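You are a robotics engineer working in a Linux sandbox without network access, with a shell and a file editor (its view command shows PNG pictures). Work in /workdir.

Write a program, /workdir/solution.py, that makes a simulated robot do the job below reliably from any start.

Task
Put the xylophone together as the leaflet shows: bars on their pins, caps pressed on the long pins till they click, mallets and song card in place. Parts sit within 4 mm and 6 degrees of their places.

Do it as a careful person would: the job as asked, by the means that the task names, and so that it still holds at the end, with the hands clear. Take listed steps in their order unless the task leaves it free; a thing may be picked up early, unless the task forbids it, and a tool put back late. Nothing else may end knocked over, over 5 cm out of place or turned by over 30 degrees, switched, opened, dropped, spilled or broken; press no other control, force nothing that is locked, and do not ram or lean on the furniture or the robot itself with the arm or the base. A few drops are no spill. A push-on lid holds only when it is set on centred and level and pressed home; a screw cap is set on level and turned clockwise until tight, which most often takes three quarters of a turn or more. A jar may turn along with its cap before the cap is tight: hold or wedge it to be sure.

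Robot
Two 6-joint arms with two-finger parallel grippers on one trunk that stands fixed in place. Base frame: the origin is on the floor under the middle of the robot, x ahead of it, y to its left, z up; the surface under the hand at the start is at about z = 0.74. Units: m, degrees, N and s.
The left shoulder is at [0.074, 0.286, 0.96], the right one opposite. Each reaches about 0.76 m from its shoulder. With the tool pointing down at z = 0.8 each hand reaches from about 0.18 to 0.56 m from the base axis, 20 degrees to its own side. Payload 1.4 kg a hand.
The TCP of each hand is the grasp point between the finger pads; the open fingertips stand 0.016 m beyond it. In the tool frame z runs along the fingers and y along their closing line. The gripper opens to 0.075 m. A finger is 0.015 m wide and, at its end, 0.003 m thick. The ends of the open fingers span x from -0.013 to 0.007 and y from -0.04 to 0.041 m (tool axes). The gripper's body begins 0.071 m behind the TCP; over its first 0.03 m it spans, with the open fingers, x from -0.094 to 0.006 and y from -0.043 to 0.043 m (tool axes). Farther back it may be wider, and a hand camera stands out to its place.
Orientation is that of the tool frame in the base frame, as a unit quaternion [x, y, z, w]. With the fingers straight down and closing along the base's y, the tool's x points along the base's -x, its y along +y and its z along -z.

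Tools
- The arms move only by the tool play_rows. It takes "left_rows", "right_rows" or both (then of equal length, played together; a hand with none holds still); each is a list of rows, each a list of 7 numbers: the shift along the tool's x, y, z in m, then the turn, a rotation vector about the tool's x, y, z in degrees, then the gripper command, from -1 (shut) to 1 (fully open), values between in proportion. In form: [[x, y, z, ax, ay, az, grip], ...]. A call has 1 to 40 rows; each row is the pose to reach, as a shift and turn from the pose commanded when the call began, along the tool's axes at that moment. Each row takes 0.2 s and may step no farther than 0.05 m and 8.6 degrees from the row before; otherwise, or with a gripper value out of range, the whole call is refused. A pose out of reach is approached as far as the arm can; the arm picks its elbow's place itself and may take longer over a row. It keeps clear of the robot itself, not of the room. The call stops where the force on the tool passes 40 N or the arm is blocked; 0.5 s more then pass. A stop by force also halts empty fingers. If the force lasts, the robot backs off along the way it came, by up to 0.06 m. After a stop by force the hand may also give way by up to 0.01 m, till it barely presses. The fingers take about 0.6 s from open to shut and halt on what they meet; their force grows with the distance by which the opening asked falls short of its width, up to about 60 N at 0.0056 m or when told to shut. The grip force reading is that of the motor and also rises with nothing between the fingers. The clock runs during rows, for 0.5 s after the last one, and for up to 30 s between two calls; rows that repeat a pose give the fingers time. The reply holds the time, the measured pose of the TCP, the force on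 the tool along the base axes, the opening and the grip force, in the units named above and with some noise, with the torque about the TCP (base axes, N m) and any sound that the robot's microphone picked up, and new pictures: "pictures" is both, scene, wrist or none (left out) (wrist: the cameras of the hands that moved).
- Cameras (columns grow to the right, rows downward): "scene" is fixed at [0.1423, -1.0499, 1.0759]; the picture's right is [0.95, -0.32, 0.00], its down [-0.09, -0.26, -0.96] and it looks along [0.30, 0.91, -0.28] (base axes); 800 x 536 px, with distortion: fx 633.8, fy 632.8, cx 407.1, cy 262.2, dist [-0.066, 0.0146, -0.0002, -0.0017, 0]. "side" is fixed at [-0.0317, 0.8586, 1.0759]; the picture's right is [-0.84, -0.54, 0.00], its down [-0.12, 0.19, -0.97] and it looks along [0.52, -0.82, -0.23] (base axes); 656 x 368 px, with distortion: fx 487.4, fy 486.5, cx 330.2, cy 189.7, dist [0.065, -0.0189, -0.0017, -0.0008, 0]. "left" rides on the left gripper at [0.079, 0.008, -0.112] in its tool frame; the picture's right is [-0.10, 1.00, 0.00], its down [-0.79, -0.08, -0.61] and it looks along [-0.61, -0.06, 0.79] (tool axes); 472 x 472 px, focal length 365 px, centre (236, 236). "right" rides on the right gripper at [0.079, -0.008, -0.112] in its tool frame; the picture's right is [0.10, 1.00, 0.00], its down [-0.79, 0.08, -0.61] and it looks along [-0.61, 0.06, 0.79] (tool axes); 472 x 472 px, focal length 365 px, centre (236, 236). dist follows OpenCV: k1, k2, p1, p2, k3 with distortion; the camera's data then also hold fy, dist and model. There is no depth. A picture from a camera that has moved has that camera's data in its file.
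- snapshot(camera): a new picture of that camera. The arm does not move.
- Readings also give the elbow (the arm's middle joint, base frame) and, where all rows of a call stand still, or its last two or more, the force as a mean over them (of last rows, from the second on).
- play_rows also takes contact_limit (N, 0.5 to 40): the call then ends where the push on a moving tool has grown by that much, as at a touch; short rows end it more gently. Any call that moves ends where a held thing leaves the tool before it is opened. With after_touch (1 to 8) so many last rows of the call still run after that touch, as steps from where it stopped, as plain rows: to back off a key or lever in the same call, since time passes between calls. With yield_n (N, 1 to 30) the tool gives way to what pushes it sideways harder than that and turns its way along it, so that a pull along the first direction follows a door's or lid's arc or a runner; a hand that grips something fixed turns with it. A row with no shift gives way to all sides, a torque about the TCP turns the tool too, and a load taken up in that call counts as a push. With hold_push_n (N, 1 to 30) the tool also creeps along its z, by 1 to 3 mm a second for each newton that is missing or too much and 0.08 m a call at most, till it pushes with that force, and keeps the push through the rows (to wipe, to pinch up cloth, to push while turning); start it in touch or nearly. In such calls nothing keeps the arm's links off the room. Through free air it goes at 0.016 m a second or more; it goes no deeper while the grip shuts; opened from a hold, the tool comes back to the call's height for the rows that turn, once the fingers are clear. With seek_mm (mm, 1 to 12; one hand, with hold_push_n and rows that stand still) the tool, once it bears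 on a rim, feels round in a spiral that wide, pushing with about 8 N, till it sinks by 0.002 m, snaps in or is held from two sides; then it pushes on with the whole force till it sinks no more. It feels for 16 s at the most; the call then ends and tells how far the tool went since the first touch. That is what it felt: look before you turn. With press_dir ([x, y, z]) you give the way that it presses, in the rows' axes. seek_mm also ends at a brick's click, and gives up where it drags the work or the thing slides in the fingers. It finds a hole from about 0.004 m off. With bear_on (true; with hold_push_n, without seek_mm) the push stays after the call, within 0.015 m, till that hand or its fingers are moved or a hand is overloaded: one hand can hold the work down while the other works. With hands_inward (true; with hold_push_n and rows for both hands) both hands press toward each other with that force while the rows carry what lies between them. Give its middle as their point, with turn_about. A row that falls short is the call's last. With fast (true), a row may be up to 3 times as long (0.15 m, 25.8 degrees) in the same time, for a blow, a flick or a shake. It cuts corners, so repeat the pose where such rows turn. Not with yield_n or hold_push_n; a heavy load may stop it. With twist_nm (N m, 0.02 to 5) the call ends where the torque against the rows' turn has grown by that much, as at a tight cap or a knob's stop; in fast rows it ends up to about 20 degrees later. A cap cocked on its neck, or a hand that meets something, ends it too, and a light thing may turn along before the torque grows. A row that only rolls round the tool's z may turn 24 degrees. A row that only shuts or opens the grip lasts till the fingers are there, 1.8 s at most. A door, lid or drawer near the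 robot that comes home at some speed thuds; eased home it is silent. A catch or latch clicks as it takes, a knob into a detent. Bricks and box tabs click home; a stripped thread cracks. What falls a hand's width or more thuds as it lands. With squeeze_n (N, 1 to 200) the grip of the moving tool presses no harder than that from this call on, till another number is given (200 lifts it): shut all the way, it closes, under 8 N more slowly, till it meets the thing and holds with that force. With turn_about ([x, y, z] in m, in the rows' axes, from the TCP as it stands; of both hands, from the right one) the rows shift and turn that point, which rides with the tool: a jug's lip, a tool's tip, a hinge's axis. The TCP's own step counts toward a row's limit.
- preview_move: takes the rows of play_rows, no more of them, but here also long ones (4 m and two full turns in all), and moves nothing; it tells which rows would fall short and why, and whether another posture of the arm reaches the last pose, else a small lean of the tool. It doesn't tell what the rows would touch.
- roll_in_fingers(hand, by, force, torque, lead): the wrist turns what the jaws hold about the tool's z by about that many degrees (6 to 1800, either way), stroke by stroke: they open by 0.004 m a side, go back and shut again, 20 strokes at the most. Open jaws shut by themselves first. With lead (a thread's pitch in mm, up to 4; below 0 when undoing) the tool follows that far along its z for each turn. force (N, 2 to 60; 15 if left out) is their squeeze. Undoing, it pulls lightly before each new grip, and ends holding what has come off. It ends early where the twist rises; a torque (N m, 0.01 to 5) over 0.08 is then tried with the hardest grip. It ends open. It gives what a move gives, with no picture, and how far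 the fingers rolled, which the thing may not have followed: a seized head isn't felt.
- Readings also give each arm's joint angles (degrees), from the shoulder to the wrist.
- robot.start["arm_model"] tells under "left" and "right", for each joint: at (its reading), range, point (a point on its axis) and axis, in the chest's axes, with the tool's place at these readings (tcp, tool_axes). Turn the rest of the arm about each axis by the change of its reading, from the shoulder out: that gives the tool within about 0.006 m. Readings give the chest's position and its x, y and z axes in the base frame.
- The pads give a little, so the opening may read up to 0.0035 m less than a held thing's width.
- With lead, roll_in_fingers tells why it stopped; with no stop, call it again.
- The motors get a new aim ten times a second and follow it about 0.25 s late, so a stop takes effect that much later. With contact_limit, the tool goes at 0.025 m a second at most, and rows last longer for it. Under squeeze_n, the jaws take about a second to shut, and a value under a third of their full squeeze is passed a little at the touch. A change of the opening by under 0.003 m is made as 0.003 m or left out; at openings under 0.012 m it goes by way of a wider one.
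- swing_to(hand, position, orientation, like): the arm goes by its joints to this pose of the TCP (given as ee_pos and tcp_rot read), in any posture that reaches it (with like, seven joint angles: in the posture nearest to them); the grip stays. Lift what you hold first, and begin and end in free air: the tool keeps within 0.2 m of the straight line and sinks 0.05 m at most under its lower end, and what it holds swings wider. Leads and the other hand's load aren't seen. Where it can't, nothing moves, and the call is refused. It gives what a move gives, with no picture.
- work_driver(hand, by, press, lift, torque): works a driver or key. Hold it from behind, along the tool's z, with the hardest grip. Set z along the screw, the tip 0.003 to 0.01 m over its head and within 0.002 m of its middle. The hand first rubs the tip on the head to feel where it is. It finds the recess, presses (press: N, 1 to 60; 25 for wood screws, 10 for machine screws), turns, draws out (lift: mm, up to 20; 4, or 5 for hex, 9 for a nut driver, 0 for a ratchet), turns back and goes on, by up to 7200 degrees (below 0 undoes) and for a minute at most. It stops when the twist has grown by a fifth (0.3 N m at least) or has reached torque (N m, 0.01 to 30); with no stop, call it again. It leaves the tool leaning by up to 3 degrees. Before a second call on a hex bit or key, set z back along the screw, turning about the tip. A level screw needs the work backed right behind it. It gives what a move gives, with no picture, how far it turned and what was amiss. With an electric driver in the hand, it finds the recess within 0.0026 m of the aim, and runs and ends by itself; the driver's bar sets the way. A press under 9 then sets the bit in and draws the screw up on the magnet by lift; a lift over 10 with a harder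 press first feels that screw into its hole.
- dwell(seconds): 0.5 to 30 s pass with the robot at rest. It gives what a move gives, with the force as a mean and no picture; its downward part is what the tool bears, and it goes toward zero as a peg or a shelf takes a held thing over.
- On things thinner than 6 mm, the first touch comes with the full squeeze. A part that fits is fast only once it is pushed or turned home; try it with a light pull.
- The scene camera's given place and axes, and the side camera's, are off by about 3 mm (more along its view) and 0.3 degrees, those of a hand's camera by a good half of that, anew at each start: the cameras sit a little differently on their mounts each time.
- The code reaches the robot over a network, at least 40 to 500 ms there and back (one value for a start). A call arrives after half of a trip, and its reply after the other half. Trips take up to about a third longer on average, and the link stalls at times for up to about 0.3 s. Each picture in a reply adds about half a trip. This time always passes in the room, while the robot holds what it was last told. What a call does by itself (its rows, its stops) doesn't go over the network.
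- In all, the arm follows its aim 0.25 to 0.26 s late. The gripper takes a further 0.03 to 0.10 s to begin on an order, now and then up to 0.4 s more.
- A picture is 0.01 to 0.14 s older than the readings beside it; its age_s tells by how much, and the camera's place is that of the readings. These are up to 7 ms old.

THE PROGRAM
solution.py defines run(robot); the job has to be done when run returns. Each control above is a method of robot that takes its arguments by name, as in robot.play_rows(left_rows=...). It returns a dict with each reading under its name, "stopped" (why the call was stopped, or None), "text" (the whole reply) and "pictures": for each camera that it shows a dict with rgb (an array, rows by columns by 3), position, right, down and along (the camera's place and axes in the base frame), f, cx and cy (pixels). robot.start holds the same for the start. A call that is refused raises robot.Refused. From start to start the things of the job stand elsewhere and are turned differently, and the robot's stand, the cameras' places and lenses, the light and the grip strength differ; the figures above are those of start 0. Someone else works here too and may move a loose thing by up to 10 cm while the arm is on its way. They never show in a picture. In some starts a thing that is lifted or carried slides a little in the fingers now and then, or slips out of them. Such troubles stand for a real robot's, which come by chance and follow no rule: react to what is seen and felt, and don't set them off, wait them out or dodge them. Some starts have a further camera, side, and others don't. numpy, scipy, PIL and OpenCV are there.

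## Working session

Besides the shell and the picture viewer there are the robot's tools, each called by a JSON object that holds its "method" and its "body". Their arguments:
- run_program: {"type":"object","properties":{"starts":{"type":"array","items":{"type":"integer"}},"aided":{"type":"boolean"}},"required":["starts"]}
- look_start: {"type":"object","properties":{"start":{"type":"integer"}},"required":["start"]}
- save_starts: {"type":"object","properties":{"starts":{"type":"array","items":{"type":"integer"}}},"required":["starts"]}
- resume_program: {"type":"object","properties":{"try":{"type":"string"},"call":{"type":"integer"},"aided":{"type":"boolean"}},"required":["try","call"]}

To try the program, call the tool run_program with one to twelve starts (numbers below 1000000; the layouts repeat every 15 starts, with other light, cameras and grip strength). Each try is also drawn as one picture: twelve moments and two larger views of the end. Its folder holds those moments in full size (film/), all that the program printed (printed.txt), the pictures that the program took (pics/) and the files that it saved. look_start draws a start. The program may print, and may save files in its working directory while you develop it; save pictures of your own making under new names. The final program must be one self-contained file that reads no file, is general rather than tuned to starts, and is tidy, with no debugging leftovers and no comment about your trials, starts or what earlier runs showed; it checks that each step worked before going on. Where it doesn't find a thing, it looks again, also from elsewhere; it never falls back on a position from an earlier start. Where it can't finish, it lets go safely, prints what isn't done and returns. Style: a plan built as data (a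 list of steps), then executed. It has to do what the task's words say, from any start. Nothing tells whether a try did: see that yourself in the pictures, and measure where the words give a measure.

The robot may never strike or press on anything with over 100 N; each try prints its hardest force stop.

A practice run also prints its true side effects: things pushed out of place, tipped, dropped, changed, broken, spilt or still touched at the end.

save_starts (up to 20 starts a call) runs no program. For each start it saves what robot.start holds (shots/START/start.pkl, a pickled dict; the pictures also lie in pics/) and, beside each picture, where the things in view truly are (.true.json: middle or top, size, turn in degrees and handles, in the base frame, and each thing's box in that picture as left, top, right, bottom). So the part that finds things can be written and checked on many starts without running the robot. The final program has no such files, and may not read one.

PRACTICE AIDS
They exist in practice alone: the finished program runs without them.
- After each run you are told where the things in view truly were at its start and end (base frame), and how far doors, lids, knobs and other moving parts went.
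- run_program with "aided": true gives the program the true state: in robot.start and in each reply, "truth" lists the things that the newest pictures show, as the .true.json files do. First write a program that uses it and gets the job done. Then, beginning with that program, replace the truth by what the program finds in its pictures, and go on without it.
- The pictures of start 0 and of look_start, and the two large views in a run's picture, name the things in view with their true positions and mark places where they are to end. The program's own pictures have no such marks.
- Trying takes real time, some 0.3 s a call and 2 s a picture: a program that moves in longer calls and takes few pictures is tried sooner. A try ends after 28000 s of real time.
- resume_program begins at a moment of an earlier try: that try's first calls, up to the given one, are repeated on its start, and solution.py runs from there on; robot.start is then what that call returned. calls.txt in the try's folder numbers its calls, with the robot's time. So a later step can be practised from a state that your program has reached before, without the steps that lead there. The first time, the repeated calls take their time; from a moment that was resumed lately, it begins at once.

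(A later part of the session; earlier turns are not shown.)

View /workdir/tmp/a.png

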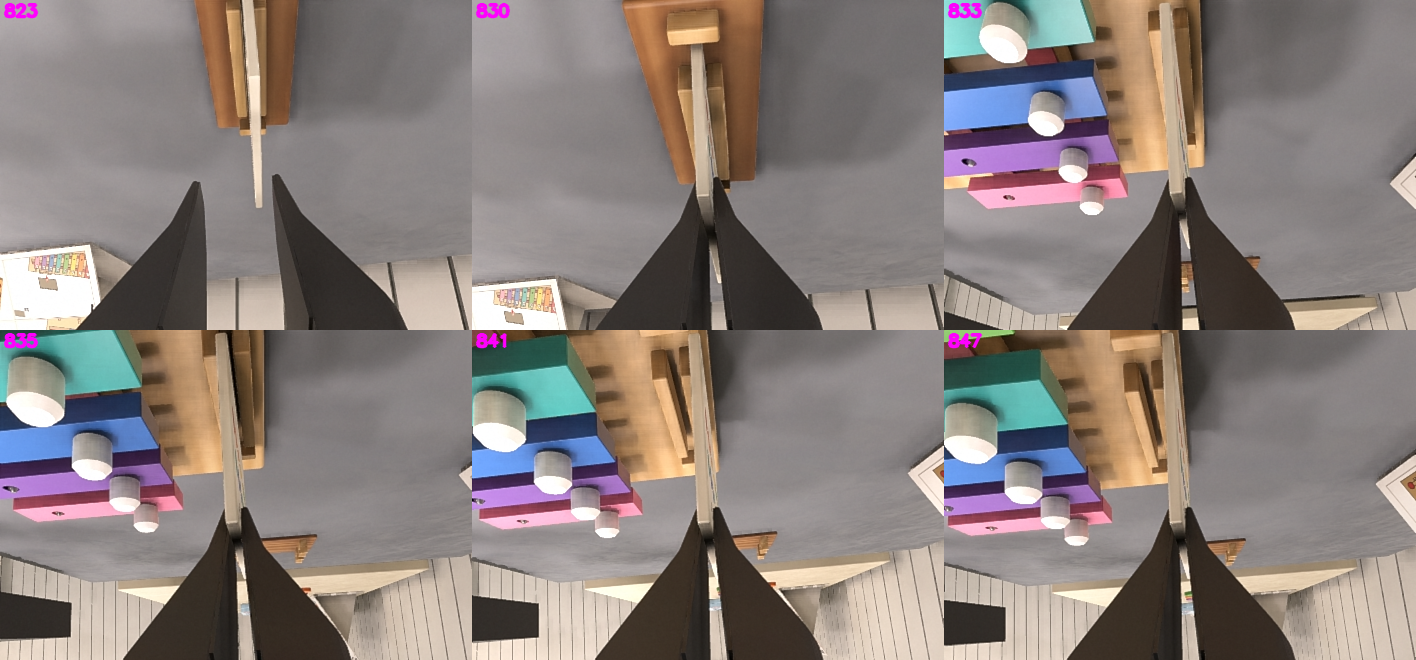

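```bash
cd /workdir; R=runs/018_start92; awk '$1>=904 && $1<=1150' $R/notes.txt | grep -v -e ' base ' | cut -c1-170 | head -110
```

```text
904 held song card 54/0.84c(54/64) [ 2.5  0.3  0.2 -0.1  0.9  0.1] 56/0.86c(56/65) [ 0.9  0.2  0.9 -0.1  4.7  0.2]
904 line 3.03 0.32 0.86
908 poise 4 0.43 0.07 [-0.04  0.9   0.   -0.02  0.   -0.05] [-0.11  0.    0.    0.03  0.    0.  ]
909 held song card 58/0.91c(58/64) [ 2.4  0.1  0.1 -0.2  0.9  0. ] 57/0.86c(57/66) [ 1.3  0.   0.9 -0.1  7.1  0.4]
909 line 0.7 0.16 0.9
910 lowered [ 1.5  3.3 19.2 -0.   0.1  0.2]
911 TRY song card (1.5, 0) 1.5 [ 1.9  4.  18.9  0.6 -0.1  0.2]
911 MISS song card
915 held song card 57/0.89c(57/64) [ 2.3  0.1  0.1  0.3  1.1 -0.2] 62/0.97c(62/64) [-0.  -0.1  0.2  0.2  7.5  0.1]
915 line 1.97 0.25 0.74
922 poise 7 0.28 0.28 [-0.01  0.68  0.    0.05  0.   -0.02] [-0.15  0.    0.    0.73  0.   -0.21]
923 held song card 57/0.89c(57/64) [ 2.3  0.2  0.1 -0.1  0.9 -0.1] 60/0.94c(60/64) [ 0.1 -0.2  0.5 -0.3  6.5  0.4]
923 line 1.9 0.44 0.62
928 poise 5 0.56 0.22 [0.01 0.69 0.   0.11 0.   0.01] [ 0.    0.    0.    0.44  0.   -0.04]
929 held song card 55/0.86c(55/64) [ 2.2  0.2  0.  -0.   1.  -0.1] 59/0.92c(59/64) [-0.4 -0.1  0.5 -0.2  8.1  0.4]
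929 line 0.1 0.09 0.7
930 lowered [-0.9  2.3 18.5 -0.1 -0.1  0.1]
931 TRY song card (-1.5, 0) 1.5 [-0.8  2.8 18.1  0.3 -0.1  0.1]
931 MISS song card
935 held song card 55/0.86c(55/64) [ 2.4  0.1  0.1  0.3  1.  -0.2] 55/0.86c(55/64) [-0.1 -0.3  1.   0.1  7.5  0.3]
935 line 4.82 0.13 0.76
938 held song card 56/0.88c(56/64) [ 2.4  0.1  0.2  0.2  1.1 -0.1] 55/0.86c(55/64) [ 1.  -0.1  1.   0.1  4.5  0.1]
938 line 1.35 0.16 0.75
943 poise 5 3.65 0.01 [0.12 0.78 0.   0.64 0.   0.14] [0.14 0.   0.   1.07 0.   0.  ]
944 held song card 43/0.68c(43/63) [ 2.   0.1 -0.1 -0.7  0.8  0.1] 56/0.78c(56/72) [ 6.4  0.4  1.8 -0.3 -1.9 -0.1]
944 line 5.53 0.58 0.8
949 poise 5 5.13 0.13 [0.21 0.79 0.   0.86 0.   0.24] [ 0.37  0.    0.    1.2   0.   -0.06]
950 held song card 47/0.73c(47/64) [ 3.   0.3  0.  -1.1  1.1 -0. ] 59/0.88c(59/67) [ 3.7  0.1  1.7 -1.1  4.3  0.4]
950 line 6.77 0.08 0.7
955 poise 5 6.91 0.34 [0.21 0.66 0.   1.23 0.   0.24] [0.37 0.   0.   1.2  0.   0.  ]
956 lowered [ 1.4 13.6 13.1  3.   0.6 -0.2]
957 TRY song card (0, 1.2) 1.5 [-0.3 12.5  7.8  2.1  0.2  0.1]
958 TRY song card (0, 1.2) 3 [ 0.4 11.7  6.7  2.   0.1  0.1]
958 MISS song card
962 held song card 57/0.86c(57/66) [ 4.5  0.3  0.4 -0.6  1.3  0. ] 59/0.82c(59/72) [ 5.5  0.3  2.5 -0.6 -1.  -0. ]
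962 line 5.51 0.43 0.82
964 held song card 58/0.88c(58/66) [ 4.6  0.3  0.4 -0.4  1.5  0.1] 58/0.81c(58/72) [ 6.   0.4  2.2 -0.4 -1.9 -0. ]
964 line 2.07 0.19 0.82
968 held song card 48/0.76c(48/63) [ 1.1  0.  -0.1 -0.5  0.6  0.2] 61/0.85c(61/72) [ 4.4  0.2  1.5 -0.2  1.7  0.1]
968 line 4.37 0.09 1.08
972 held song card 43/0.69c(43/62) [ 0.5 -0.2 -0.1 -0.6  0.1  0.2] 56/0.85c(56/66) [ 2.3 -0.1  0.9 -0.3  6.4  0.4]
972 line 0.79 0.45 1.07
973 lowered [-0.3  2.4 21.  -0.1 -0.8  0.5]
974 TRY song card (0, -1.2) 1.5 [-0.1  3.4 20.7  0.2 -0.7  0.5]
974 MISS song card
978 held song card 46/0.74c(46/62) [ 0.3 -0.1 -0.1 -0.   0.3 -0. ] 61/0.92c(61/66) [ 1.8 -0.2  1.3  0.1  7.8  0.4]
978 line 3.33 0.41 1.11
990 poise 12 0.84 0.26 [0.05 1.11 0.   0.11 0.   0.06] [-0.06  0.03  0.    0.98  0.   -0.11]
991 held song card 51/0.81c(51/63) [ 2.   0.  -0.1 -0.4  0.9  0.1] 54/0.82c(54/66) [ 3.1 -0.   0.4 -0.4  6.2  0.3]
991 line 1.76 0.19 0.97
995 held song card 45/0.71c(45/63) [ 1.1 -0.  -0.  -0.5  0.4  0.2] 59/0.91c(59/65) [ 2.5 -0.   0.9 -0.3  6.   0.4]
995 line 1.64 0.12 1.0
998 held song card 47/0.75c(47/63) [ 1.4  0.1 -0.1 -0.3  0.6  0.1] 64/0.98c(64/65) [ 2.3  0.   0.2 -0.2  6.7  0.3]
998 line 1.12 0.17 0.96
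1003 poise 5 0.03 0.06 [ 0.    0.97  0.   -0.    0.    0.  ] [-0.03  0.    0.    0.3   0.    0.  ]
1004 lowered [ 4.   3.9 21.2 -0.1 -0.4  0.1]
1005 TRY song card (3, 0) 1.5 [ 4.1  3.9 20.3  0.6 -0.6  0.2]
1005 MISS song card
1009 held song card 50/0.78c(50/64) [ 1.5 -0.1 -0.  -0.1  0.8  0. ] 61/0.92c(61/66) [ 2.  -0.2  1.   0.   7.9  0.3]
1009 line 6.55 0.15 0.91
1014 poise 5 3.1 0.21 [0.13 0.89 0.   0.51 0.   0.15] [0.15 0.   0.   1.09 0.   0.01]
1015 held song card 40/0.63c(40/63) [ 0.6  0.2 -0.1 -0.9  0.3 -0.2] 54/0.75c(54/72) [ 7.1  0.5  1.9 -0.4 -4.4 -0.1]
1015 line 6.81 1.18 0.79
1020 poise 5 7.02 0.11 [0.26 0.73 0.   1.2  0.   0.3 ] [ 0.36  0.    0.    1.2   0.   -0.15]
1021 held song card 46/0.72c(46/64) [ 2.3  0.2 -0.  -1.2  0.8 -0. ] 51/0.78(5/5) [ 4.   0.2  1.5 -1.1  2.1  0.2]
1021 line 8.04 0.05 0.58
1026 poise 5 8.63 0.05 [0.23 0.55 0.   1.56 0.   0.26] [ 0.32  0.    0.    1.2   0.   -0.05]
1027 held song card 43/0.68c(43/63) [ 2.   0.3 -0.1 -1.3  0.5 -0.1] 57/0.80c(57/71) [ 6.1  0.6  2.1 -0.9 -2.5 -0.2]
1027 line 8.46 0.31 0.6
1032 poise 5 8.25 0.19 [0.18 0.61 0.   1.52 0.   0.21] [0.36 0.   0.   1.2  0.   0.  ]
1033 lowered [-1.1 13.2 10.5  2.9  1.5  0.3]
1034 TRY song card (-3, 0) 1.5 [-3.5 12.4  7.7  2.5  0.5  0.3]
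1035 TRY song card (-3, 0) 3 [-3.5 12.2  6.2  2.3  0.2  0.3]
1035 MISS song card
1037 SETBACK stand the song card in its slot the song card does not go into its seat
1041 held song card 64/0.97(5/5) [ 4.2  0.2  0.4 -0.2  1.3  0.2] 63/0.97(4/5) [ 3.2 -0.1  1.8 -0.4  3.4  0.4]
1043 held song card 61/0.94c(61/65) [ 4.1  0.   0.2 -0.2  1.6  0.2] 62/0.95(5/5) [ 3.  -0.1  1.3 -0.2  3.8  0.2]
1043 line 4.69 0.6 1.14
1051 poise 8 0.44 0.28 [ 0.03  0.44  0.   -0.08  0.    0.03] [ 0.03  0.18  0.    0.67  0.   -0.1 ]
1052 held song card 64/0.98(5/5) [ 4.1  0.2  0.3 -0.   1.2  0.1] 64/0.98(4/5) [ 3.3  0.1  0.9 -0.1  2.9  0.2]
1052 SETBACK stand the song card in its slot the card stand is not where it was
1060 found card stand [0.5197 0.6125 0.7402] 167 [77, 52]
1062 held song card 54/0.86c(54/63) [ 1.2 -0.1 -0.1 -0.3  0.5  0.1] 62/0.95c(62/65) [ 3.5  0.   1.2 -0.1  2.1  0.2]
1062 SETBACK stand the song card in its slot the left arm cannot reach there
1125 held song card 62/0.95(5/5) [ 3.9  0.   0.2 -0.   1.5  0.3] 62/0.95(5/5) [ 2.8  0.  -0.9 -0.1  4.6  0.4]
1127 held song card 64/0.97(5/5) [ 4.2  0.1  0.5 -0.   1.3  0. ] 64/0.98(5/5) [ 3.8  0.   1.8 -0.1  1.8  0. ]
1127 line 4.45 0.03 0.86
1131 poise 4 0.71 0.16 [0.06 0.71 0.   0.03 0.   0.08] [0.04 0.   0.   0.42 0.   0.  ]
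1132 held song card 64/0.97(5/5) [ 4.1  0.1  0.4 -0.   1.4  0.2] 63/0.97(5/5) [ 3.5 -0.1  1.6 -0.1  2.6  0.2]
1132 line 2.54 0.08 0.75
1136 held song card 62/0.95(5/5) [ 4.2  0.1  0.3 -0.1  1.2  0.2] 60/0.92(4/5) [ 3.7  0.   0.8 -0.2  2.3  0.3]
1136 line 3.18 0.05 1.0
1143 poise 7 0.34 0.24 [0.02 0.82 0.   0.05 0.   0.02] [0.1  0.   0.   0.79 0.   0.  ]
1144 held song card 63/0.95(4/5) [ 4.4  0.1  0.4 -0.1  1.3  0.1] 64/0.98(5/5) [ 4.2  0.   1.4 -0.1  1.5  0.1]
1144 line 1.51 0.25 0.86
1146 lowered [ 0.  -0.5 15.3  1.8 -1.4  0.3]
1147 TRY song card (0, 0) 1.5 [ 1.9  2.4 12.1  0.8 -0.7  0.1]
1147 MISS song card
```

```bash
cd /workdir; grep -h -A0 'GRASP song card\|shut 0.00[23]' runs/01[458]*/notes.txt | cut -c1-110 | awk '/GRASP/{printf "%s ", $5" "$10" "$12; next} {print}' | head -50; grep -c 'MISS song' runs/01[458]*/notes.txt | grep -v ':0'; grep -c 'SLID' runs/01[458]*/notes.txt | grep -v ':0'; grep -n -i 'card\|slot\|stand' dev/b_things.py
```

```text
left 20 0.8 --
820 shut 0.0032 [-0.5  1.2 -2.7 -0.2 -0.1 -0.2]
--
left tilt cost --
840 shut 0.0031 [ 0.5  2.5 -0.2 -0.2  0.4 -0.3]
--
left 30 1.1 --
887 shut 0.0031 [-0.9  0.3  0.6 -0.   0.2  0. ]
--
left 30 1.2 --
768 shut 0.0031 [-2.3  1.6 -1.9 -0.1 -0.1  0. ]
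--
left tilt cost --
723 shut 0.0031 [-0.1  0.1 -1.3  0.   0.7  0. ]
--
left 30 2.2 --
966 shut 0.0032 [-0.4 -0.5 -1.8  0.3  0.6 -0.1]
--
left tilt cost --
876 shut 0.0034 [-0.9  1.2 -1.1 -0.2  0.1  0.1]
--
left tilt cost --
796 shut 0.0031 [ 2.4  1.8 -0.3  0.2  0.4 -0.5]
--
left tilt cost --
747 shut 0.0031 [ 1.4 -1.4  2.2  0.4  0.5  0. ]
--
left 45 3.6 --
853 shut 0.0032 [ 0.8  0.3  0.9 -0.   0.8 -0.2]
--
left 20 0.8 --
757 shut 0.0033 [ 0.2  2.3  0.6 -0.   0.5 -0.2]
--
left tilt cost --
858 shut 0.0032 [-2.4  0.1 -1.5 -0.1  0.1  0.1]
--
left 30 1.7 --
780 shut 0.0032 [ 0.1 -0.1  0.2 -0.   0.8 -0.1]
--
left tilt cost --
1005 shut 0.003 [-0.6 -0.3  0.8  0.  -0.1 -0.1]
--
left tilt cost --
791 shut 0.0031 [ 1.   1.6  1.9  0.1  0.7 -0.1]
--
left 20 0.5 --
825 shut 0.0031 [ 1.5 -0.2 -1.1  0.4  0.3 -0.5]
--
left tilt cost --
733 shut 0.0032 [ 0.8 -1.3  1.   0.2  0.8 -0. ]
runs/018_start92/notes.txt:18
runs/014_start58/notes.txt:3
runs/014_start59/notes.txt:3
runs/014_start62/notes.txt:4
runs/014_start65/notes.txt:3
runs/014_start67/notes.txt:1
runs/015_start69/notes.txt:1
runs/015_start70/notes.txt:1
runs/015_start74/notes.txt:5
runs/015_start80/notes.txt:2
runs/018_start83/notes.txt:1
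runs/018_start84/notes.txt:3
runs/018_start85/notes.txt:2
runs/018_start87/notes.txt:20
runs/018_start88/notes.txt:1
runs/018_start90/notes.txt:1
runs/018_start92/notes.txt:2
8:CARD_HALF = np.array([0.05, 0.002, 0.035])
11:SLOT, BALL_U = np.array([0.08, 0.1053, BOARD_TOP]), 0.1525
19:    """Where pin i stands on the frame. The frame's x runs from the red bar to the pink one."""
155:def make_card():
156:    box = Box((0, 0, CARD_HALF[2]), CARD_HALF)
158:    return Thing("song card", "card", [box], [Outline("white", box_edges(box))], [Outline(None, ends, True)],
162:def slot_boxes(x, y, z):
171:    blocks = slot_boxes(*SLOT) + [Box((u, CRADLES_V + s * 0.0105, 0.0234), (0.005, 0.0035, 0.0096))
183:def make_stand():
185:    return Thing("card stand", "fixture", [base] + slot_boxes(0, 0, 0.006), [Outline("warm", box_edges(base))])
208:    return pose(p=SLOT)
```

```bash
cd /workdir; R=runs/018_start87; awk '$1>=880 && $1<=1110' $R/notes.txt | grep -v -e ' base ' -e poise | cut -c1-150 | head -70; cat dev/u.py | head -70; sed -n 150,208p dev/b_things.py
```

```text
881 held mallet 2 None None 26/0.68c(8/20) [ 0.1 -0.5  4.3  0.2 -7.1  1.2]
881 line 0.61 0.42 0.36
882 lowered [ 2.8 -3.5  3.9 -4.6 10.5 -0.6]
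883 TRY mallet 2 (0, 0) 1.5 [ 2.4 -0.3  7.  -0.8 -0.  -0.6]
883 MISS mallet 2
887 held mallet 2 None None 24/0.71c(9/17) [  0.2  -0.4   5.    0.1 -15.    0.9]
887 SLID mallet 2
887 line 1.76 0.86 -1.26
895 held mallet 2 None None 21/0.68c(6/14) [  0.4  -0.1   2.2   0.  -16.7   0.5]
895 line 1.22 0.76 0.31
903 held mallet 2 None None 23/0.74c(8/14) [  0.3  -0.2   3.6   0.1 -15.5   0.7]
903 SLID mallet 2
903 line 2.18 0.3 0.48
915 held mallet 2 None None 26/0.84c(11/14) [  0.3  -0.3   4.3   0.1 -15.2   0.7]
915 SLID mallet 2
915 line 1.65 0.31 0.26
923 lowered [  1.7  -3.1   0.8 -12.   13.6  -0.2]
924 TRY mallet 2 (0, 0) 1.5 [ 2.6 -0.4  6.4 -0.8 -0.2 -0.6]
925 TRY mallet 2 (0, 0) 3 [ 2.2 -0.5  6.1 -0.5 -0.3 -0.3]
925 MISS mallet 2
929 held mallet 2 None None None None
929 line 3.12 0.45 -0.21
939 held mallet 2 None None 21/0.64c(8/16) [  0.4   0.9   6.5   0.  -22.7  -0.4]
939 line 2.66 0.17 0.36
947 held mallet 2 None None 28/0.85c(13/16) [ -0.    0.1   7.2  -0.  -20.1   0.2]
947 SLID mallet 2
947 line 6.28 0.52 -1.09
953 held mallet 2 None None 22/0.67c(8/16) [  0.5   0.    6.1   0.  -21.6   0.2]
953 line 1.97 0.04 0.03
959 lowered [  1.3  -4.   -0.1 -13.4  12.6  -0.8]
960 EVENT stopped in row 4 (right hand): the force on the tool passed its limit at 40 N (the readings are from after the stop); the commanded pose is 
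960 SETBACK lay the first mallet in its cradles the right arm was stopped: stopped in row 4 (right hand): the force on the tool passed its limit at 40
961 LET GO mallet 2 [ 0.2903 -0.0293  0.765 ] 0.0
1037 found by sweep mallet 2 [ 0.3509 -0.3052  0.7507] [246, 53]
1037 GRASP mallet 2 right [ 0.3509 -0.3052  0.7507] tilt 8 cost 2.4 to [ 0.2917 -0.0307  0.7698]
1039 sight mallet 2 61/1.00(0/0) [-0.1 -0.5 -0.4 -0.  -0.1  0.1]
1044 shut 0.0102 [ 0.4 -0.5 -0.3  0.1  0.3  0.2]
1045 held mallet 2 32/1.00(0/0) [ 0.   0.2 -0.3 -0.   0.5 -0. ] 32/1.00(0/0) [ 0.3  0.2  0.4 -0.   1.8 -0.2]
1049 held mallet 2 27/0.75c(8/12) [-0.3  0.2  0.2 -0.  -0.5 -0. ] 26/0.68c(7/14) [-0.7 -0.1 -1.3  0.  -2.7  0.4]
1051 held mallet 2 24/0.71c(6/10) [-0.4  0.3  0.3 -0.  -0.5 -0.1] 26/0.72c(8/12) [-0.7  0.2 -0.  -0.  -1.5  0. ]
1051 line 2.64 0.16 1.49
1065 held mallet 2 30/0.83c(10/12) [-0.5  0.2  0.2 -0.  -0.4  0. ] 30/0.81c(10/13) [-0.8  0.1 -0.5 -0.  -1.9  0.2]
1065 line 4.26 0.05 1.02
1075 held mallet 2 27/0.75c(7/12) [-0.4  0.3  0.3 -0.  -0.7  0.1] 29/0.76c(9/14) [-0.9  0.  -1.4  0.  -3.6  0.4]
1075 line 1.79 0.11 1.09
1086 held mallet 2 29/0.81c(9/12) [-0.3  0.2  0.4 -0.  -0.8  0.1] 28/0.72c(8/15) [-0.8  0.  -0.8  0.  -3.2  0.4]
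1086 line 2.5 0.18 1.21
1093 lowered [-3.9  7.6 15.8  8.2 -4.7 -0.3]
1094 TRY mallet 2 (0, 0) 1.5 [-3.4 11.3  9.8  3.1  0.1  0.6]
1094 MISS mallet 2
1098 held mallet 2 26/0.74c(7/11) [-0.5  0.2  0.2 -0.  -0.5 -0.1] 26/0.72c(7/12) [-0.9  0.  -0.6 -0.  -2.2  0.2]
1098 line 6.19 0.15 1.05
1107 held mallet 2 24/0.71c(3/10) [-0.5  0.5  0.3 -0.  -0.4 -0.1] 27/0.71c(6/14) [-0.8  0.1 -0.9  0.  -2.1  0.3]
1107 line 0.4 0.04 1.08
1108 lowered [-1.1  1.8 12.8  0.3 -0.3 -0.1]
1109 TRY mallet 2 (0, 0) 1.5 [-1.8  2.5 11.3  0.5 -0.  -0.1]
1109 MISS mallet 2
import sys; sys.path.insert(0,'/workdir/dev')
import pickle, json, glob, cv2, numpy as np
np.set_printoptions(precision=4,suppress=True,linewidth=170)
def start(s): return pickle.load(open(f'/workdir/shots/{s}/start.pkl','rb'))
def truth(s):
    T={}
    for f in glob.glob(f'/workdir/shots/{s}/pics/*.true.json'):
        for t in json.load(open(f))['things']: T[(t['name'],tuple(t['centre']))]=t
    return list(T.values())
def zoom(im,k): return cv2.resize(im,None,fx=k,fy=k,interpolation=cv2.INTER_CUBIC if k>1 else cv2.INTER_AREA)
def sheet(ims,n,path='/workdir/tmp/a.png',rgb=True):
    H=max(i.shape[0] for i in ims);W=max(i.shape[1] for i in ims); m=(len(ims)+n-1)//n
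    o=np.zeros((m*H,n*W,3),np.uint8)
    for j,i in enumerate(ims):
        if i.ndim==2: i=np.dstack([i]*3)
        o[j//n*H:j//n*H+i.shape[0], j%n*W:j%n*W+i.shape[1]]=i
    cv2.imwrite(path,o[...,::-1] if rgb else o)

import os
def load(run,rgb=True):
    d=f'/workdir/runs/{run}'; import gzip; L,N=pickle.load(gzip.open(d+'/log.pkl.gz') if os.path.exists(d+'/log.pkl.gz') else open(d+'/log.pkl','rb'))
    fs={c:sorted(glob.glob(f'{d}/pics/*_{c}.png'),key=lambda f:int(os.path.basename(f).split('_')[0])) for c in('left','right','scene','side')}
    for name,kw,r,t in L:
        for c,p in r['pictures'].items():
            p['file']=fs[c].pop(0) if fs[c] else None
            if rgb and p['file']: p['rgb']=cv2.imread(p['file'])[...,::-1].copy()
    return L,N
RUN=lambda s: f'{5 if s<12 else 6:03d}_start{s}'
def survey(s,run=None):
    import lib
    L,N=load(run or RUN(s)); arms={h:lib.ArmModel(h) for h in lib.SIDE}; looks=[]; prev={}
    for n,k,r,t in L:
        for h,a in arms.items():
            q=np.delete(r[h+'_joint angles'],2)
            a.slack=np.clip(a.slack+(q-prev.get(h,q))/.5,-1,1); prev[h]=q
            if n!='start' and h in r['pictures']: looks.append(lib.Look(a,r['pictures'][h],r[h+'_opening']))
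    return arms,looks
def topdraw(sc,looks,k=2,extra=()):
    import lib
    tot=np.zeros(lib.GRID_SHAPE+(3,)); W=np.full(lib.GRID_SHAPE,1e-3)
    for l in looks:
        r,rgb,w=lib.from_above(l,.008); w=w**3/1e3; tot[r]+=rgb*w[...,None]; W[r]+=w
    o=zoom(np.clip(tot/W[...,None],0,255).astype(np.uint8),k)
    for t in sc.known():
        for b in t.boxes[:1 if t.name=='leaflet' else 99]:
            p=((lib.apply(t.T,b.corners)[:,:2]-lib.GRID_ORIGIN)/lib.CELL+.5)*k-.5
            cv2.polylines(o,[cv2.convexHull(np.round(p*16).astype(np.int32))],True,(0,0,0) if t.kind!='cap' else (255,0,0),1,cv2.LINE_AA,4)
    return np.ascontiguousarray(o.transpose(1,0,2)[::-1,::-1])
def tru(s):
    import lib
    T={}; 
    for t in truth(s):
        c=t['centre']; n=t['name']
        if 'bar' in n: T[lib.COLOURS[round((.15-t['size'][1])/.007)]+' bar']=lib.flat(c[0],c[1],t['yaw']+90)
        elif 'frame' in n: T['frame']=lib.flat(c[0],c[1],t['yaw'])
        else: T.setdefault(n,[]).append(t)
    return T
def show(fits,k=1,im=None):
    import lib
    look=fits[0].look; o=zoom(np.clip(look.rgb,0,255).astype(np.uint8),k) if im is None else im
    for f in fits:
        P,tg,n,e,miss,sw=f.debug; uv=look.pixels(lib.apply(f.in_camera,P))
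        for p,t,m,ee in zip(uv,tg,miss,e):
            c=lambda p:tuple(np.round(((p+.5)*k-.5)*16).astype(int).tolist())
            cv2.circle(o,c(t),14,(0,255,0) if abs(m)<1.3 else (255,0,255),-1,cv2.LINE_AA,4)
            cv2.circle(o,c(p),8,(0,0,255),-1,cv2.LINE_AA,4)
    return o
class Dummy:
    def __init__(s,st=0): s.start=start(st)
def world(s):
    outlines, edges = ([BallOutline("red", BALL_RADIUS), RodOutline(handle, HANDLE_RADIUS, -0.022, HANDLE_END)]
                       for handle in ("wood", None))
    return Thing(f"mallet {i + 1}", "mallet", boxes, outlines, (), edges, i)


def make_card():
    box = Box((0, 0, CARD_HALF[2]), CARD_HALF)
    ends = [row for row in box_edges(box, 0.0008) if abs(row[1][1]) > 0.5]
    return Thing("song card", "card", [box], [Outline("white", box_edges(box))], [Outline(None, ends, True)],
                 [Outline(None, box_edges(box))])


def slot_boxes(x, y, z):
    return [Box((x, y + s * 0.0057, z + 0.0068), (0.035, 0.0032, 0.0068)) for s in (-1, 1)] + \
           [Box((x + s * 0.0554, y, z + 0.0046), (0.0028, 0.0087, 0.0046)) for s in (-1, 1)]


def make_frame():
    board = Box((0, 0, 0.0082), (0.175, 0.12, 0.0056))
    rails = [Box((0, BARS_V + s * 0.0353, 0.0247), (0.165, 0.007, 0.011), -s * 2.81) for s in (-1, 1)]
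    felts = [Box(rail.T[:3, 3] + 0.0103 * UP, (0.165, 0.007, 0.0007), yaw_of(rail.T)) for rail in rails]
    blocks = slot_boxes(*SLOT) + [Box((u, CRADLES_V + s * 0.0105, 0.0234), (0.005, 0.0035, 0.0096))
                                  for u in CRADLES_U for s in (-1, 1)]
    floors = [Box((u, CRADLES_V, 0.0185), (0.005, 0.007, 0.0048)) for u in CRADLES_U]
    tips = [pin_place(i, long) for i in range(8) for long in (False, True)]
    pins = [Box(tip * (1, 1, 0.5), (0.002, 0.002, tip[2] / 2)) for tip in tips]
    pin_edges = [row for tip in tips for row in round_edges([(0.0024, -0.0024), (0.0012, 0), (0, 0)], tip, 12,
                                                            [(0.0024, z) for z in np.linspace(-0.0025, -0.01, 6)])]
    outlines = [Outline("warm", box_edges(board, 0.006)), Outline("felt", [r for f in felts for r in box_edges(f, 0.004)])]
    details = [Outline(None, pin_edges), Outline(None, [row for box in blocks for row in box_edges(box, 0.004)], True)]
    return Thing("frame", "frame", [board, *rails, *blocks, *floors, *pins], outlines, details)


def make_stand():
    base = Box((0, 0, 0.003), (0.0675, 0.025, 0.003))
    return Thing("card stand", "fixture", [base] + slot_boxes(0, 0, 0.006), [Outline("warm", box_edges(base))])


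def make_rack():
    base = Box((0, 0, 0.003), (0.0575, 0.0425, 0.003))
    posts = [Box((x, 0, 0.013), (0.01, 0.04, 0.013)) for x in (-0.046, 0.046)]
    return Thing("mallet rack", "fixture", [base] + posts, [Outline("warm", box_edges(base))])


def make_leaflet():
    """It leans back from its foot, along its x."""
    return Thing("leaflet", "fixture", [Box((0.09 + 0.025 * k, 0, 0.045 * k + 0.0225), (0.1, 0.23, 0.0225)) for k in range(6)])


def seat_of(thing, place=None):
    """Where a thing belongs, in the frame's axes. place is the number of a cap's pin or a mallet's cradles."""
    place = thing.index if place is None else place
    if thing.kind == "bar":
        return flat(pin_place(place, True)[0], BARS_V, 90, FELT_TOP)
    if thing.kind == "cap":
        return flat(*pin_place(place, True)[:2], 0, CAP_SEAT)
    if thing.kind == "mallet":
        return flat(0, CRADLES_V, 180 * place, CRADLE_FLOOR + HANDLE_RADIUS) @ pose(p=(BALL_U, 0, 0))
    return pose(p=SLOT)
```

```bash
cd /workdir/dev; cat d_scene.py; sed -n 70,140p u.py
```

```text
# ----------------------------------------------------------------------------- finding the things

ON_TABLE = np.array([0.01, 0.01, 0.0003, 0.002, 0.002, 0.1])
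RESTING = {"mallet": np.array([0.01, 0.01, 0.008, 0.001, 0.12, 0.1]),
           "cap": np.array([0.005, 0.005, 0.0005, 0.002, 0.002, 0.001]),
           "card": np.array([0.002, 0.0006, 0.0005, 0.035, 0.002, 0.01])}


def fuse(start, spread, fits, T):
    """The pose that suits all fits best, from T on. It is expected at start, give or take the spread."""
    for scale in (1000.0, 100.0, 20.0):
        H = np.diag(spread ** -2)
        gradient = H @ vector6(inv(start) @ T)
        for fit in fits:
            miss, weight = vector6(inv(fit.T) @ T), fit_weight(fit)
            fit.miss = miss @ weight @ miss
            weight = weight / (1 + fit.miss / scale)
            H, gradient = H + weight, gradient + weight @ miss
        T = T @ step6(-np.linalg.solve(H, gradient))
    return T


def refine(thing, T, spread, looks, others):
    """The pose near T that suits all pictures best, and the fits that agree with it."""
    start, fits = T, []
    looks = [look for look in looks if norm(look.camera[:3, 3] - T[:3, 3]) < 0.58]
    loose = np.hypot(spread, [0.001] * 3 + [0.003] * 3)
    for reaches in ((12, 6, 3), (6, 3)):
        fits = [fit_thing(look, thing, T, loose, reaches, others) for look in looks]
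        fits = [fit for fit in fits if fit and fit.share > 0.4 and fit.seen >= 10]
        T = fuse(start, spread, fits, T)
    return T, [fit for fit in fits if fit.miss < 60]


class Scene:
    """All that stands on the table."""

    def __init__(self):
        self.frame, self.card = make_frame(), make_card()
        self.stand, self.rack, self.leaflet = make_stand(), make_rack(), make_leaflet()
        self.bars = [make_bar(i) for i in range(8)]
        self.caps = [make_cap(i) for i in range(8)]
        self.mallets = [make_mallet(i) for i in range(2)]
        self.parts = [*self.bars, *self.caps, *self.mallets, self.card]
        self.things = [self.frame, *self.bars, *self.mallets, self.stand, self.card, self.rack, self.leaflet, *self.caps]

    def known(self, *left_out):
        return [thing for thing in self.things if thing.T is not None and thing not in left_out]

    def place(self, thing, T):
        """Notes where a thing is. What sits on the frame goes with it."""
        thing.T = T
        for part in self.parts:
            if part.seat is not None:
                part.T = self.frame.T @ part.seat

    def taken(self, things, grow=0.0):
        return np.any([np.zeros(GRID_SHAPE, bool)] + [footprint(t, grow) for t in things if not t.lost], 0)

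    def in_front(self, thing):
        """The things that may hide this one."""
        kinds = {"frame": ("bar", "cap", "mallet", "card"), "bar": ("mallet", "card")}.get(thing.kind, ("card",))
        return [t for t in self.known(thing) if t.kind in kinds and not t.lost
                and (t.kind == "mallet" or thing.kind != "frame" or t.seat is not None)]

    def rested(self, mallet, T):
        """A mallet's pose T, let down onto the table and the bars that lie under it."""
        level, along = levelled(T), np.linspace(0, HANDLE_END, 50)
        under, points = np.zeros(len(along), bool), apply(level, np.outer(along, (1, 0, 0)) + 0.005 * UP)
        for bar in self.bars:
            if bar.T is not None:
                under |= bar.boxes[0].distance(apply(inv(bar.T), points)) < 0
        slopes = np.linspace(-0.2, 0.2, 201)
        balls = (BAR_HEIGHT * under + np.where(along < 0, HANDLE_RADIUS, BALL_RADIUS) - np.outer(slopes, along)).max(1)
        k = np.argmin(balls + slopes * MALLET_BALANCE + 0.02 * np.abs(slopes - T[2, 0]))
        return level @ pose(ry(-np.degrees(slopes[k])), balls[k] * UP)

    def guesses(self, thing, looks, tops):
        """Likely poses of a thing with their scores, from its pattern as seen from above. tops caches the views."""
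        def seen(height, *materials):
            if height not in tops:
                tops[height] = TopView(looks, height)
            return tops[height].of(*materials)

        solid = [t for t in self.known(thing) if t.kind in ("frame", "fixture")]
        allowed = ~self.taken(solid)
        if thing is self.frame:
            bars = [bar for bar in self.bars if bar.seat is not None]
            layers = [(seen(0.011, "warm", "felt", *(COLOURS[bar.index] for bar in bars)), thing.boxes[0], 0.015, 0.5)]
            layers += [(seen(FELT_TOP, "felt"), box, 0.02, 0.25) for box in thing.boxes[1:3]]
            layers += [(seen(0.045, COLOURS[bar.index]), Box(bar.seat[:3, 3], bar.boxes[0].half, 90), 0.012, 0.2)
                       for bar in bars[:1] + bars[-1:]]
            return search_shape(layers, range(0, 360, 4) if thing.T is None else yaw_of(thing.T) + np.arange(-60, 61, 4))
        if thing.kind == "bar":
            layer = seen(0.008, COLOURS[thing.index])
            layer[~allowed | self.taken(self.mallets)] = 0
            return search_shape([(layer, thing.boxes[0], 0.012, 1.0)], range(0, 180, 6), allowed, 2)
        if thing.kind == "mallet":
            ball, handle = seen(0.014, "red"), seen(0.014, "wood")
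            others = self.taken([m for m in self.mallets if m is not thing], 0.003)
            handle[~allowed | others], ball[~allowed | others] = -0.5, -1
            found = search_shape([(ball, Box((0, 0, 0), [0.008] * 3), 0.014, 0.5), (handle, thing.boxes[1], 0.012, 0.5)],
                                 range(0, 360, 4), allowed, 2)
            return [(score, shifted(T, UP * 0.013)) for score, T in found]
        if thing.kind == "cap":
            if "caps" not in tops:
                tops["caps"] = cv2.GaussianBlur(cap_evidence(looks), (0, 0), 0.8)
            layer = tops["caps"] * ~self.taken(solid + [c for c in self.caps if c is not thing], 0.005)
            layer *= (norm(CELLS - (0.1, 0.1)) < 0.85) & (CELLS[..., 0] > 0.19)
            cell = np.unravel_index(layer.argmax(), GRID_SHAPE)
            return [(3 * layer[cell], flat(*CELLS[cell]))]
        if thing is self.card:
            return [(1.0, shifted(self.stand.T, UP * 0.006))] if self.stand.T is not None else []
        if thing is self.leaflet:
            layer = seen(0.0, "white")
            foot = [(layer, Box((0.01, 0, 0), (0.01, 0.21, 1)), 0, 1.0), (layer, Box((-0.012, 0, 0), (0.01, 0.21, 1)), 0, -0.7)]
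            ends = [(layer, Box((0.006, y, 0), (0.006, 0.012, 1)), 0, -0.15) for y in (-0.23, 0.23)]
            return search_shape(foot + ends, range(-12, 13, 2), (CELLS[..., 0] > 0.55) & (CELLS[..., 0] < 0.84))
        layer = seen(0.008, "warm")
        layer[self.taken(self.known(thing), 0.004)] = -0.5
        allowed &= norm(CELLS - (0.3, 0.1)) < 0.7
        return search_shape([(layer, thing.boxes[0], 0.015, 1.0)], range(0, 180, 4), allowed, 2)

    def locate(self, thing, looks, tops=None):
        """Looks for a thing anywhere in these pictures. Sets its pose and tells whether it was found."""
        found, before, tops = [], thing.T, {} if tops is None else tops
        if thing is self.card:
            self.locate(self.stand, looks, tops)
        for score, T in self.guesses(thing, looks, tops):
            if score > 0.25 and not thing.outlines:
                found.append((score, T))
            elif score > 0.25:
                self.place(thing, T)
                T, fits = refine(thing, T, RESTING.get(thing.kind, ON_TABLE), looks, self.in_front(thing))
                if fits and thing.kind == "mallet":
                    T, fits = refine(thing, self.rested(thing, T), ON_TABLE, looks, self.in_front(thing))
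                found += [(score * sum(fit.seen * fit.share for fit in fits), T)] * bool(fits)
        thing.score = [round(s) for s, _ in found]  # dev
        self.place(thing, max(found, key=lambda pair: pair[0])[1] if found else before)
        thing.lost = not found
        return bool(found)

    def calibrate_roughly(self, arms, looks):
        """A first calibration, on the bars that single pictures show whole."""
        fits = []
        for bar in self.bars[1:]:
            own = [fit for look in looks for fit in first_bar_fits(look, [bar])]
            if own:
                places = np.array([fit.T[:2, 3] for fit in own])
                middle = own[np.argmin(norm(places[:, None] - places).sum(1))].T
                bar.T = flat(*middle[:2, 3], yaw_of(middle))
                for fit in own:
                    if abs(wrap(yaw_of(fit.T) - yaw_of(middle))) > 90:
                        half_turn = pose(rz(180))
                        fit.in_camera = fit.in_camera @ half_turn
                        fit.information = adjoint(half_turn) @ fit.information @ adjoint(half_turn)
                fits += [fit for fit in own if norm(fit.T[:2, 3] - middle[:2, 3]) < 0.1]
        self.adjust(arms, looks, fits)

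    def calibrate_finely(self, arms, looks):
        """Calibrates on all that the pictures show of the frame and the bars."""
        for reaches, size in (((14, 7, 4), 0.01), ((5, 3), 0.004)):
            fits = [fit_thing(look, thing, thing.T, [size] * 3 + [3 * size] * 3, reaches, self.in_front(thing))
                    for look in looks for thing in [self.frame] + self.bars
                    if thing.T is not None and norm(thing.T[:3, 3] - look.camera[:3, 3]) < 0.55]
            self.adjust(arms, looks, [fit for fit in fits if fit and fit.share > 0.5 and fit.seen > 20])

    def adjust(self, arms, looks, fits):
        self.fits = fits  # dev
        calibrate(arms, fits)
        for look in looks:
            look.camera = look.arm.camera(look.q, look.slack)

    def sketch(self, arms, looks):
        """Calibrates the arms roughly and finds about where the frame and the bars are."""
        for arm in arms:
            balance_colours(arm, looks)
        self.calibrate_roughly(arms, looks)
        tops = {}
        for thing in [self.frame] + self.bars:
            score, T = self.guesses(thing, looks, tops)[0]
            thing.T, thing.lost = (T, False) if score > 0.25 else (None, True)

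    def locate_all(self, looks, held=()):
        """Finds anew all things that are not held and do not sit on the frame."""
        things = [t for t in (self.frame, self.leaflet, *self.mallets, *self.bars, self.rack, self.card, *self.caps)
                  if t.seat is None and t not in held]
        tops = {}
        for thing in things:
            thing.lost |= thing.kind in ("cap", "mallet")
        for thing in things:
            self.locate(thing, looks, tops)
def world(s):
    import lib
    E,P,G=pickle.load(open(f'/workdir/tmp/sc{s}.pkl','rb')); sc=lib.Scene(); rb=Dummy(s); arms=[lib.Arm(rb,h) for h in lib.SIDE]
    for a in arms: a.errors,a.balance=E[a.hand]
    for t in sc.things: t.T=P[t.name]; t.lost=t.T is None
    return sc,arms
def pics(run):
    L,N=load(run); return {i:(c,p) for i,(n,k,r,t) in enumerate(L) for c,p in r['pictures'].items() if n!='start'},L,N
def crop(im,c,h,k,label=None):
    im=cv2.copyMakeBorder(im,300,300,300,300,0); x,y=int(round(c[0]))+300,int(round(c[1]))+300
    o=zoom(im[y-h:y+h,x-h:x+h],k).copy()
    if label is not None: cv2.putText(o,str(label),(4,16),0,.55,(255,255,0),1,cv2.LINE_AA)
    return o
def restore(run,call=None):
    import lib
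    fs=sorted(glob.glob(f'/workdir/runs/{run}/state_*.pkl'),key=lambda f:int(f.split('_')[-1][:-4]))
    f=[f for f in fs if call is None or int(f.split('_')[-1][:-4])<=call][-1]
    w=lib.Worker(Dummy(0)); lib.load_state(w,pickle.load(open(f,'rb'))); return w
def looks_of(run,w):
    import lib
    L,N=load(run); out={}
    for i,(n,k,r,t) in enumerate(L):
        for a in w.arms:
            if a.hand+'_ee_pos' in r: a.read(r)
            if n!='start' and a.hand in r['pictures']: out[i]=lib.Look(a,r['pictures'][a.hand],a.opening)
    return out,L,N
def line(o,look,Z,pts,k,col=(0,255,255),closed=False,off=(0,0)):
    import lib
    uv=(look.pixels(lib.apply(Z,pts))-off+.5)*k-.5
    cv2.polylines(o,[np.round(uv*16).astype(np.int32)],closed,col,1,cv2.LINE_AA,4)
def snaps(run):
    d=f'/workdir/runs/{run}'; calls=[int(l.split()[0]) for l in open(d+'/calls.txt') if 'snapshot' in l]
    fs=sorted([f for f in glob.glob(d+'/pics/*.png') if not os.path.basename(f).startswith('000')],key=lambda f:int(os.path.basename(f).split('_')[0]))
    out={}
    for c,f in zip(calls,fs):
        p=json.load(open(f[:-3]+'json')); p['rgb']=cv2.imread(f)[...,::-1].copy(); out[c]=(f.split('_')[-1][:-4],p)
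    return out
def label(im,t):
    im=np.ascontiguousarray(np.clip(im,0,255).astype(np.uint8)); cv2.putText(im,str(t),(4,16),0,.55,(255,0,255),2,cv2.LINE_AA); return im
def overlay(look,thing,T,k,o=None,col=(0,255,255)):
    import lib
    o=zoom(np.clip(look.rgb,0,255).astype(np.uint8),k) if o is None else o
    for ol in thing.outlines+thing.details:
        _,uv,_=lib.project_outline(look,ol,lib.inv(look.camera)@T)
        for p in uv: cv2.circle(o,tuple(np.round(((p+.5)*k-.5)*16).astype(int).tolist()),10,col,-1,cv2.LINE_AA,4)
    return o
def cases(run,w=None):
    """the recorded fit inputs of a run, as (call, look, thing, T, spread, others)"""
    import lib,copy
    w=w or restore(run); looks,L,N=looks_of(run,w); by={t.name:t for t in w.scene.things}; out=[]
    for n in N:
        if n[1]=='fit':
            call,_,name,T,spread,others,cam,q,slack=n
            ks=[k for k in looks if k<=call and np.abs(looks[k].q-q).max()<1e-6]
            if not ks: continue
            look=looks[ks[-1]]; look.camera=cam; look.slack=slack; look.call=ks[-1]; os=[]
            for o,To in others.items():
                c=copy.copy(by[o]); c.T=To; os.append(c)
            out.append((call,look,by[name],T,spread,os))
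    return out
_SC=[]
def allcases(pat='*'):
    return [c for f in sorted(glob.glob(f'/workdir/tmp/cases/{pat}.pkl')) for c in pickle.load(open(f,'rb'))]
def opencase(c):
    import lib,copy
    if not _SC: _SC.append({t.name:t for t in lib.Scene().things})
    a=lib.ArmModel(c['hand']); a.errors,a.balance,a.slack=c['errors'],c['balance'],c['slack']
    look=lib.Look(a,dict(c['pic'],rgb=cv2.imread(c['pic']['file'])[...,::-1].copy()),c['opening']); look.camera=c['camera']; os=[]
    for o,To in c['others'].items():
        t=copy.copy(_SC[0][o]); t.T=To; os.append(t)
    return look,_SC[0][c['name']],os
```

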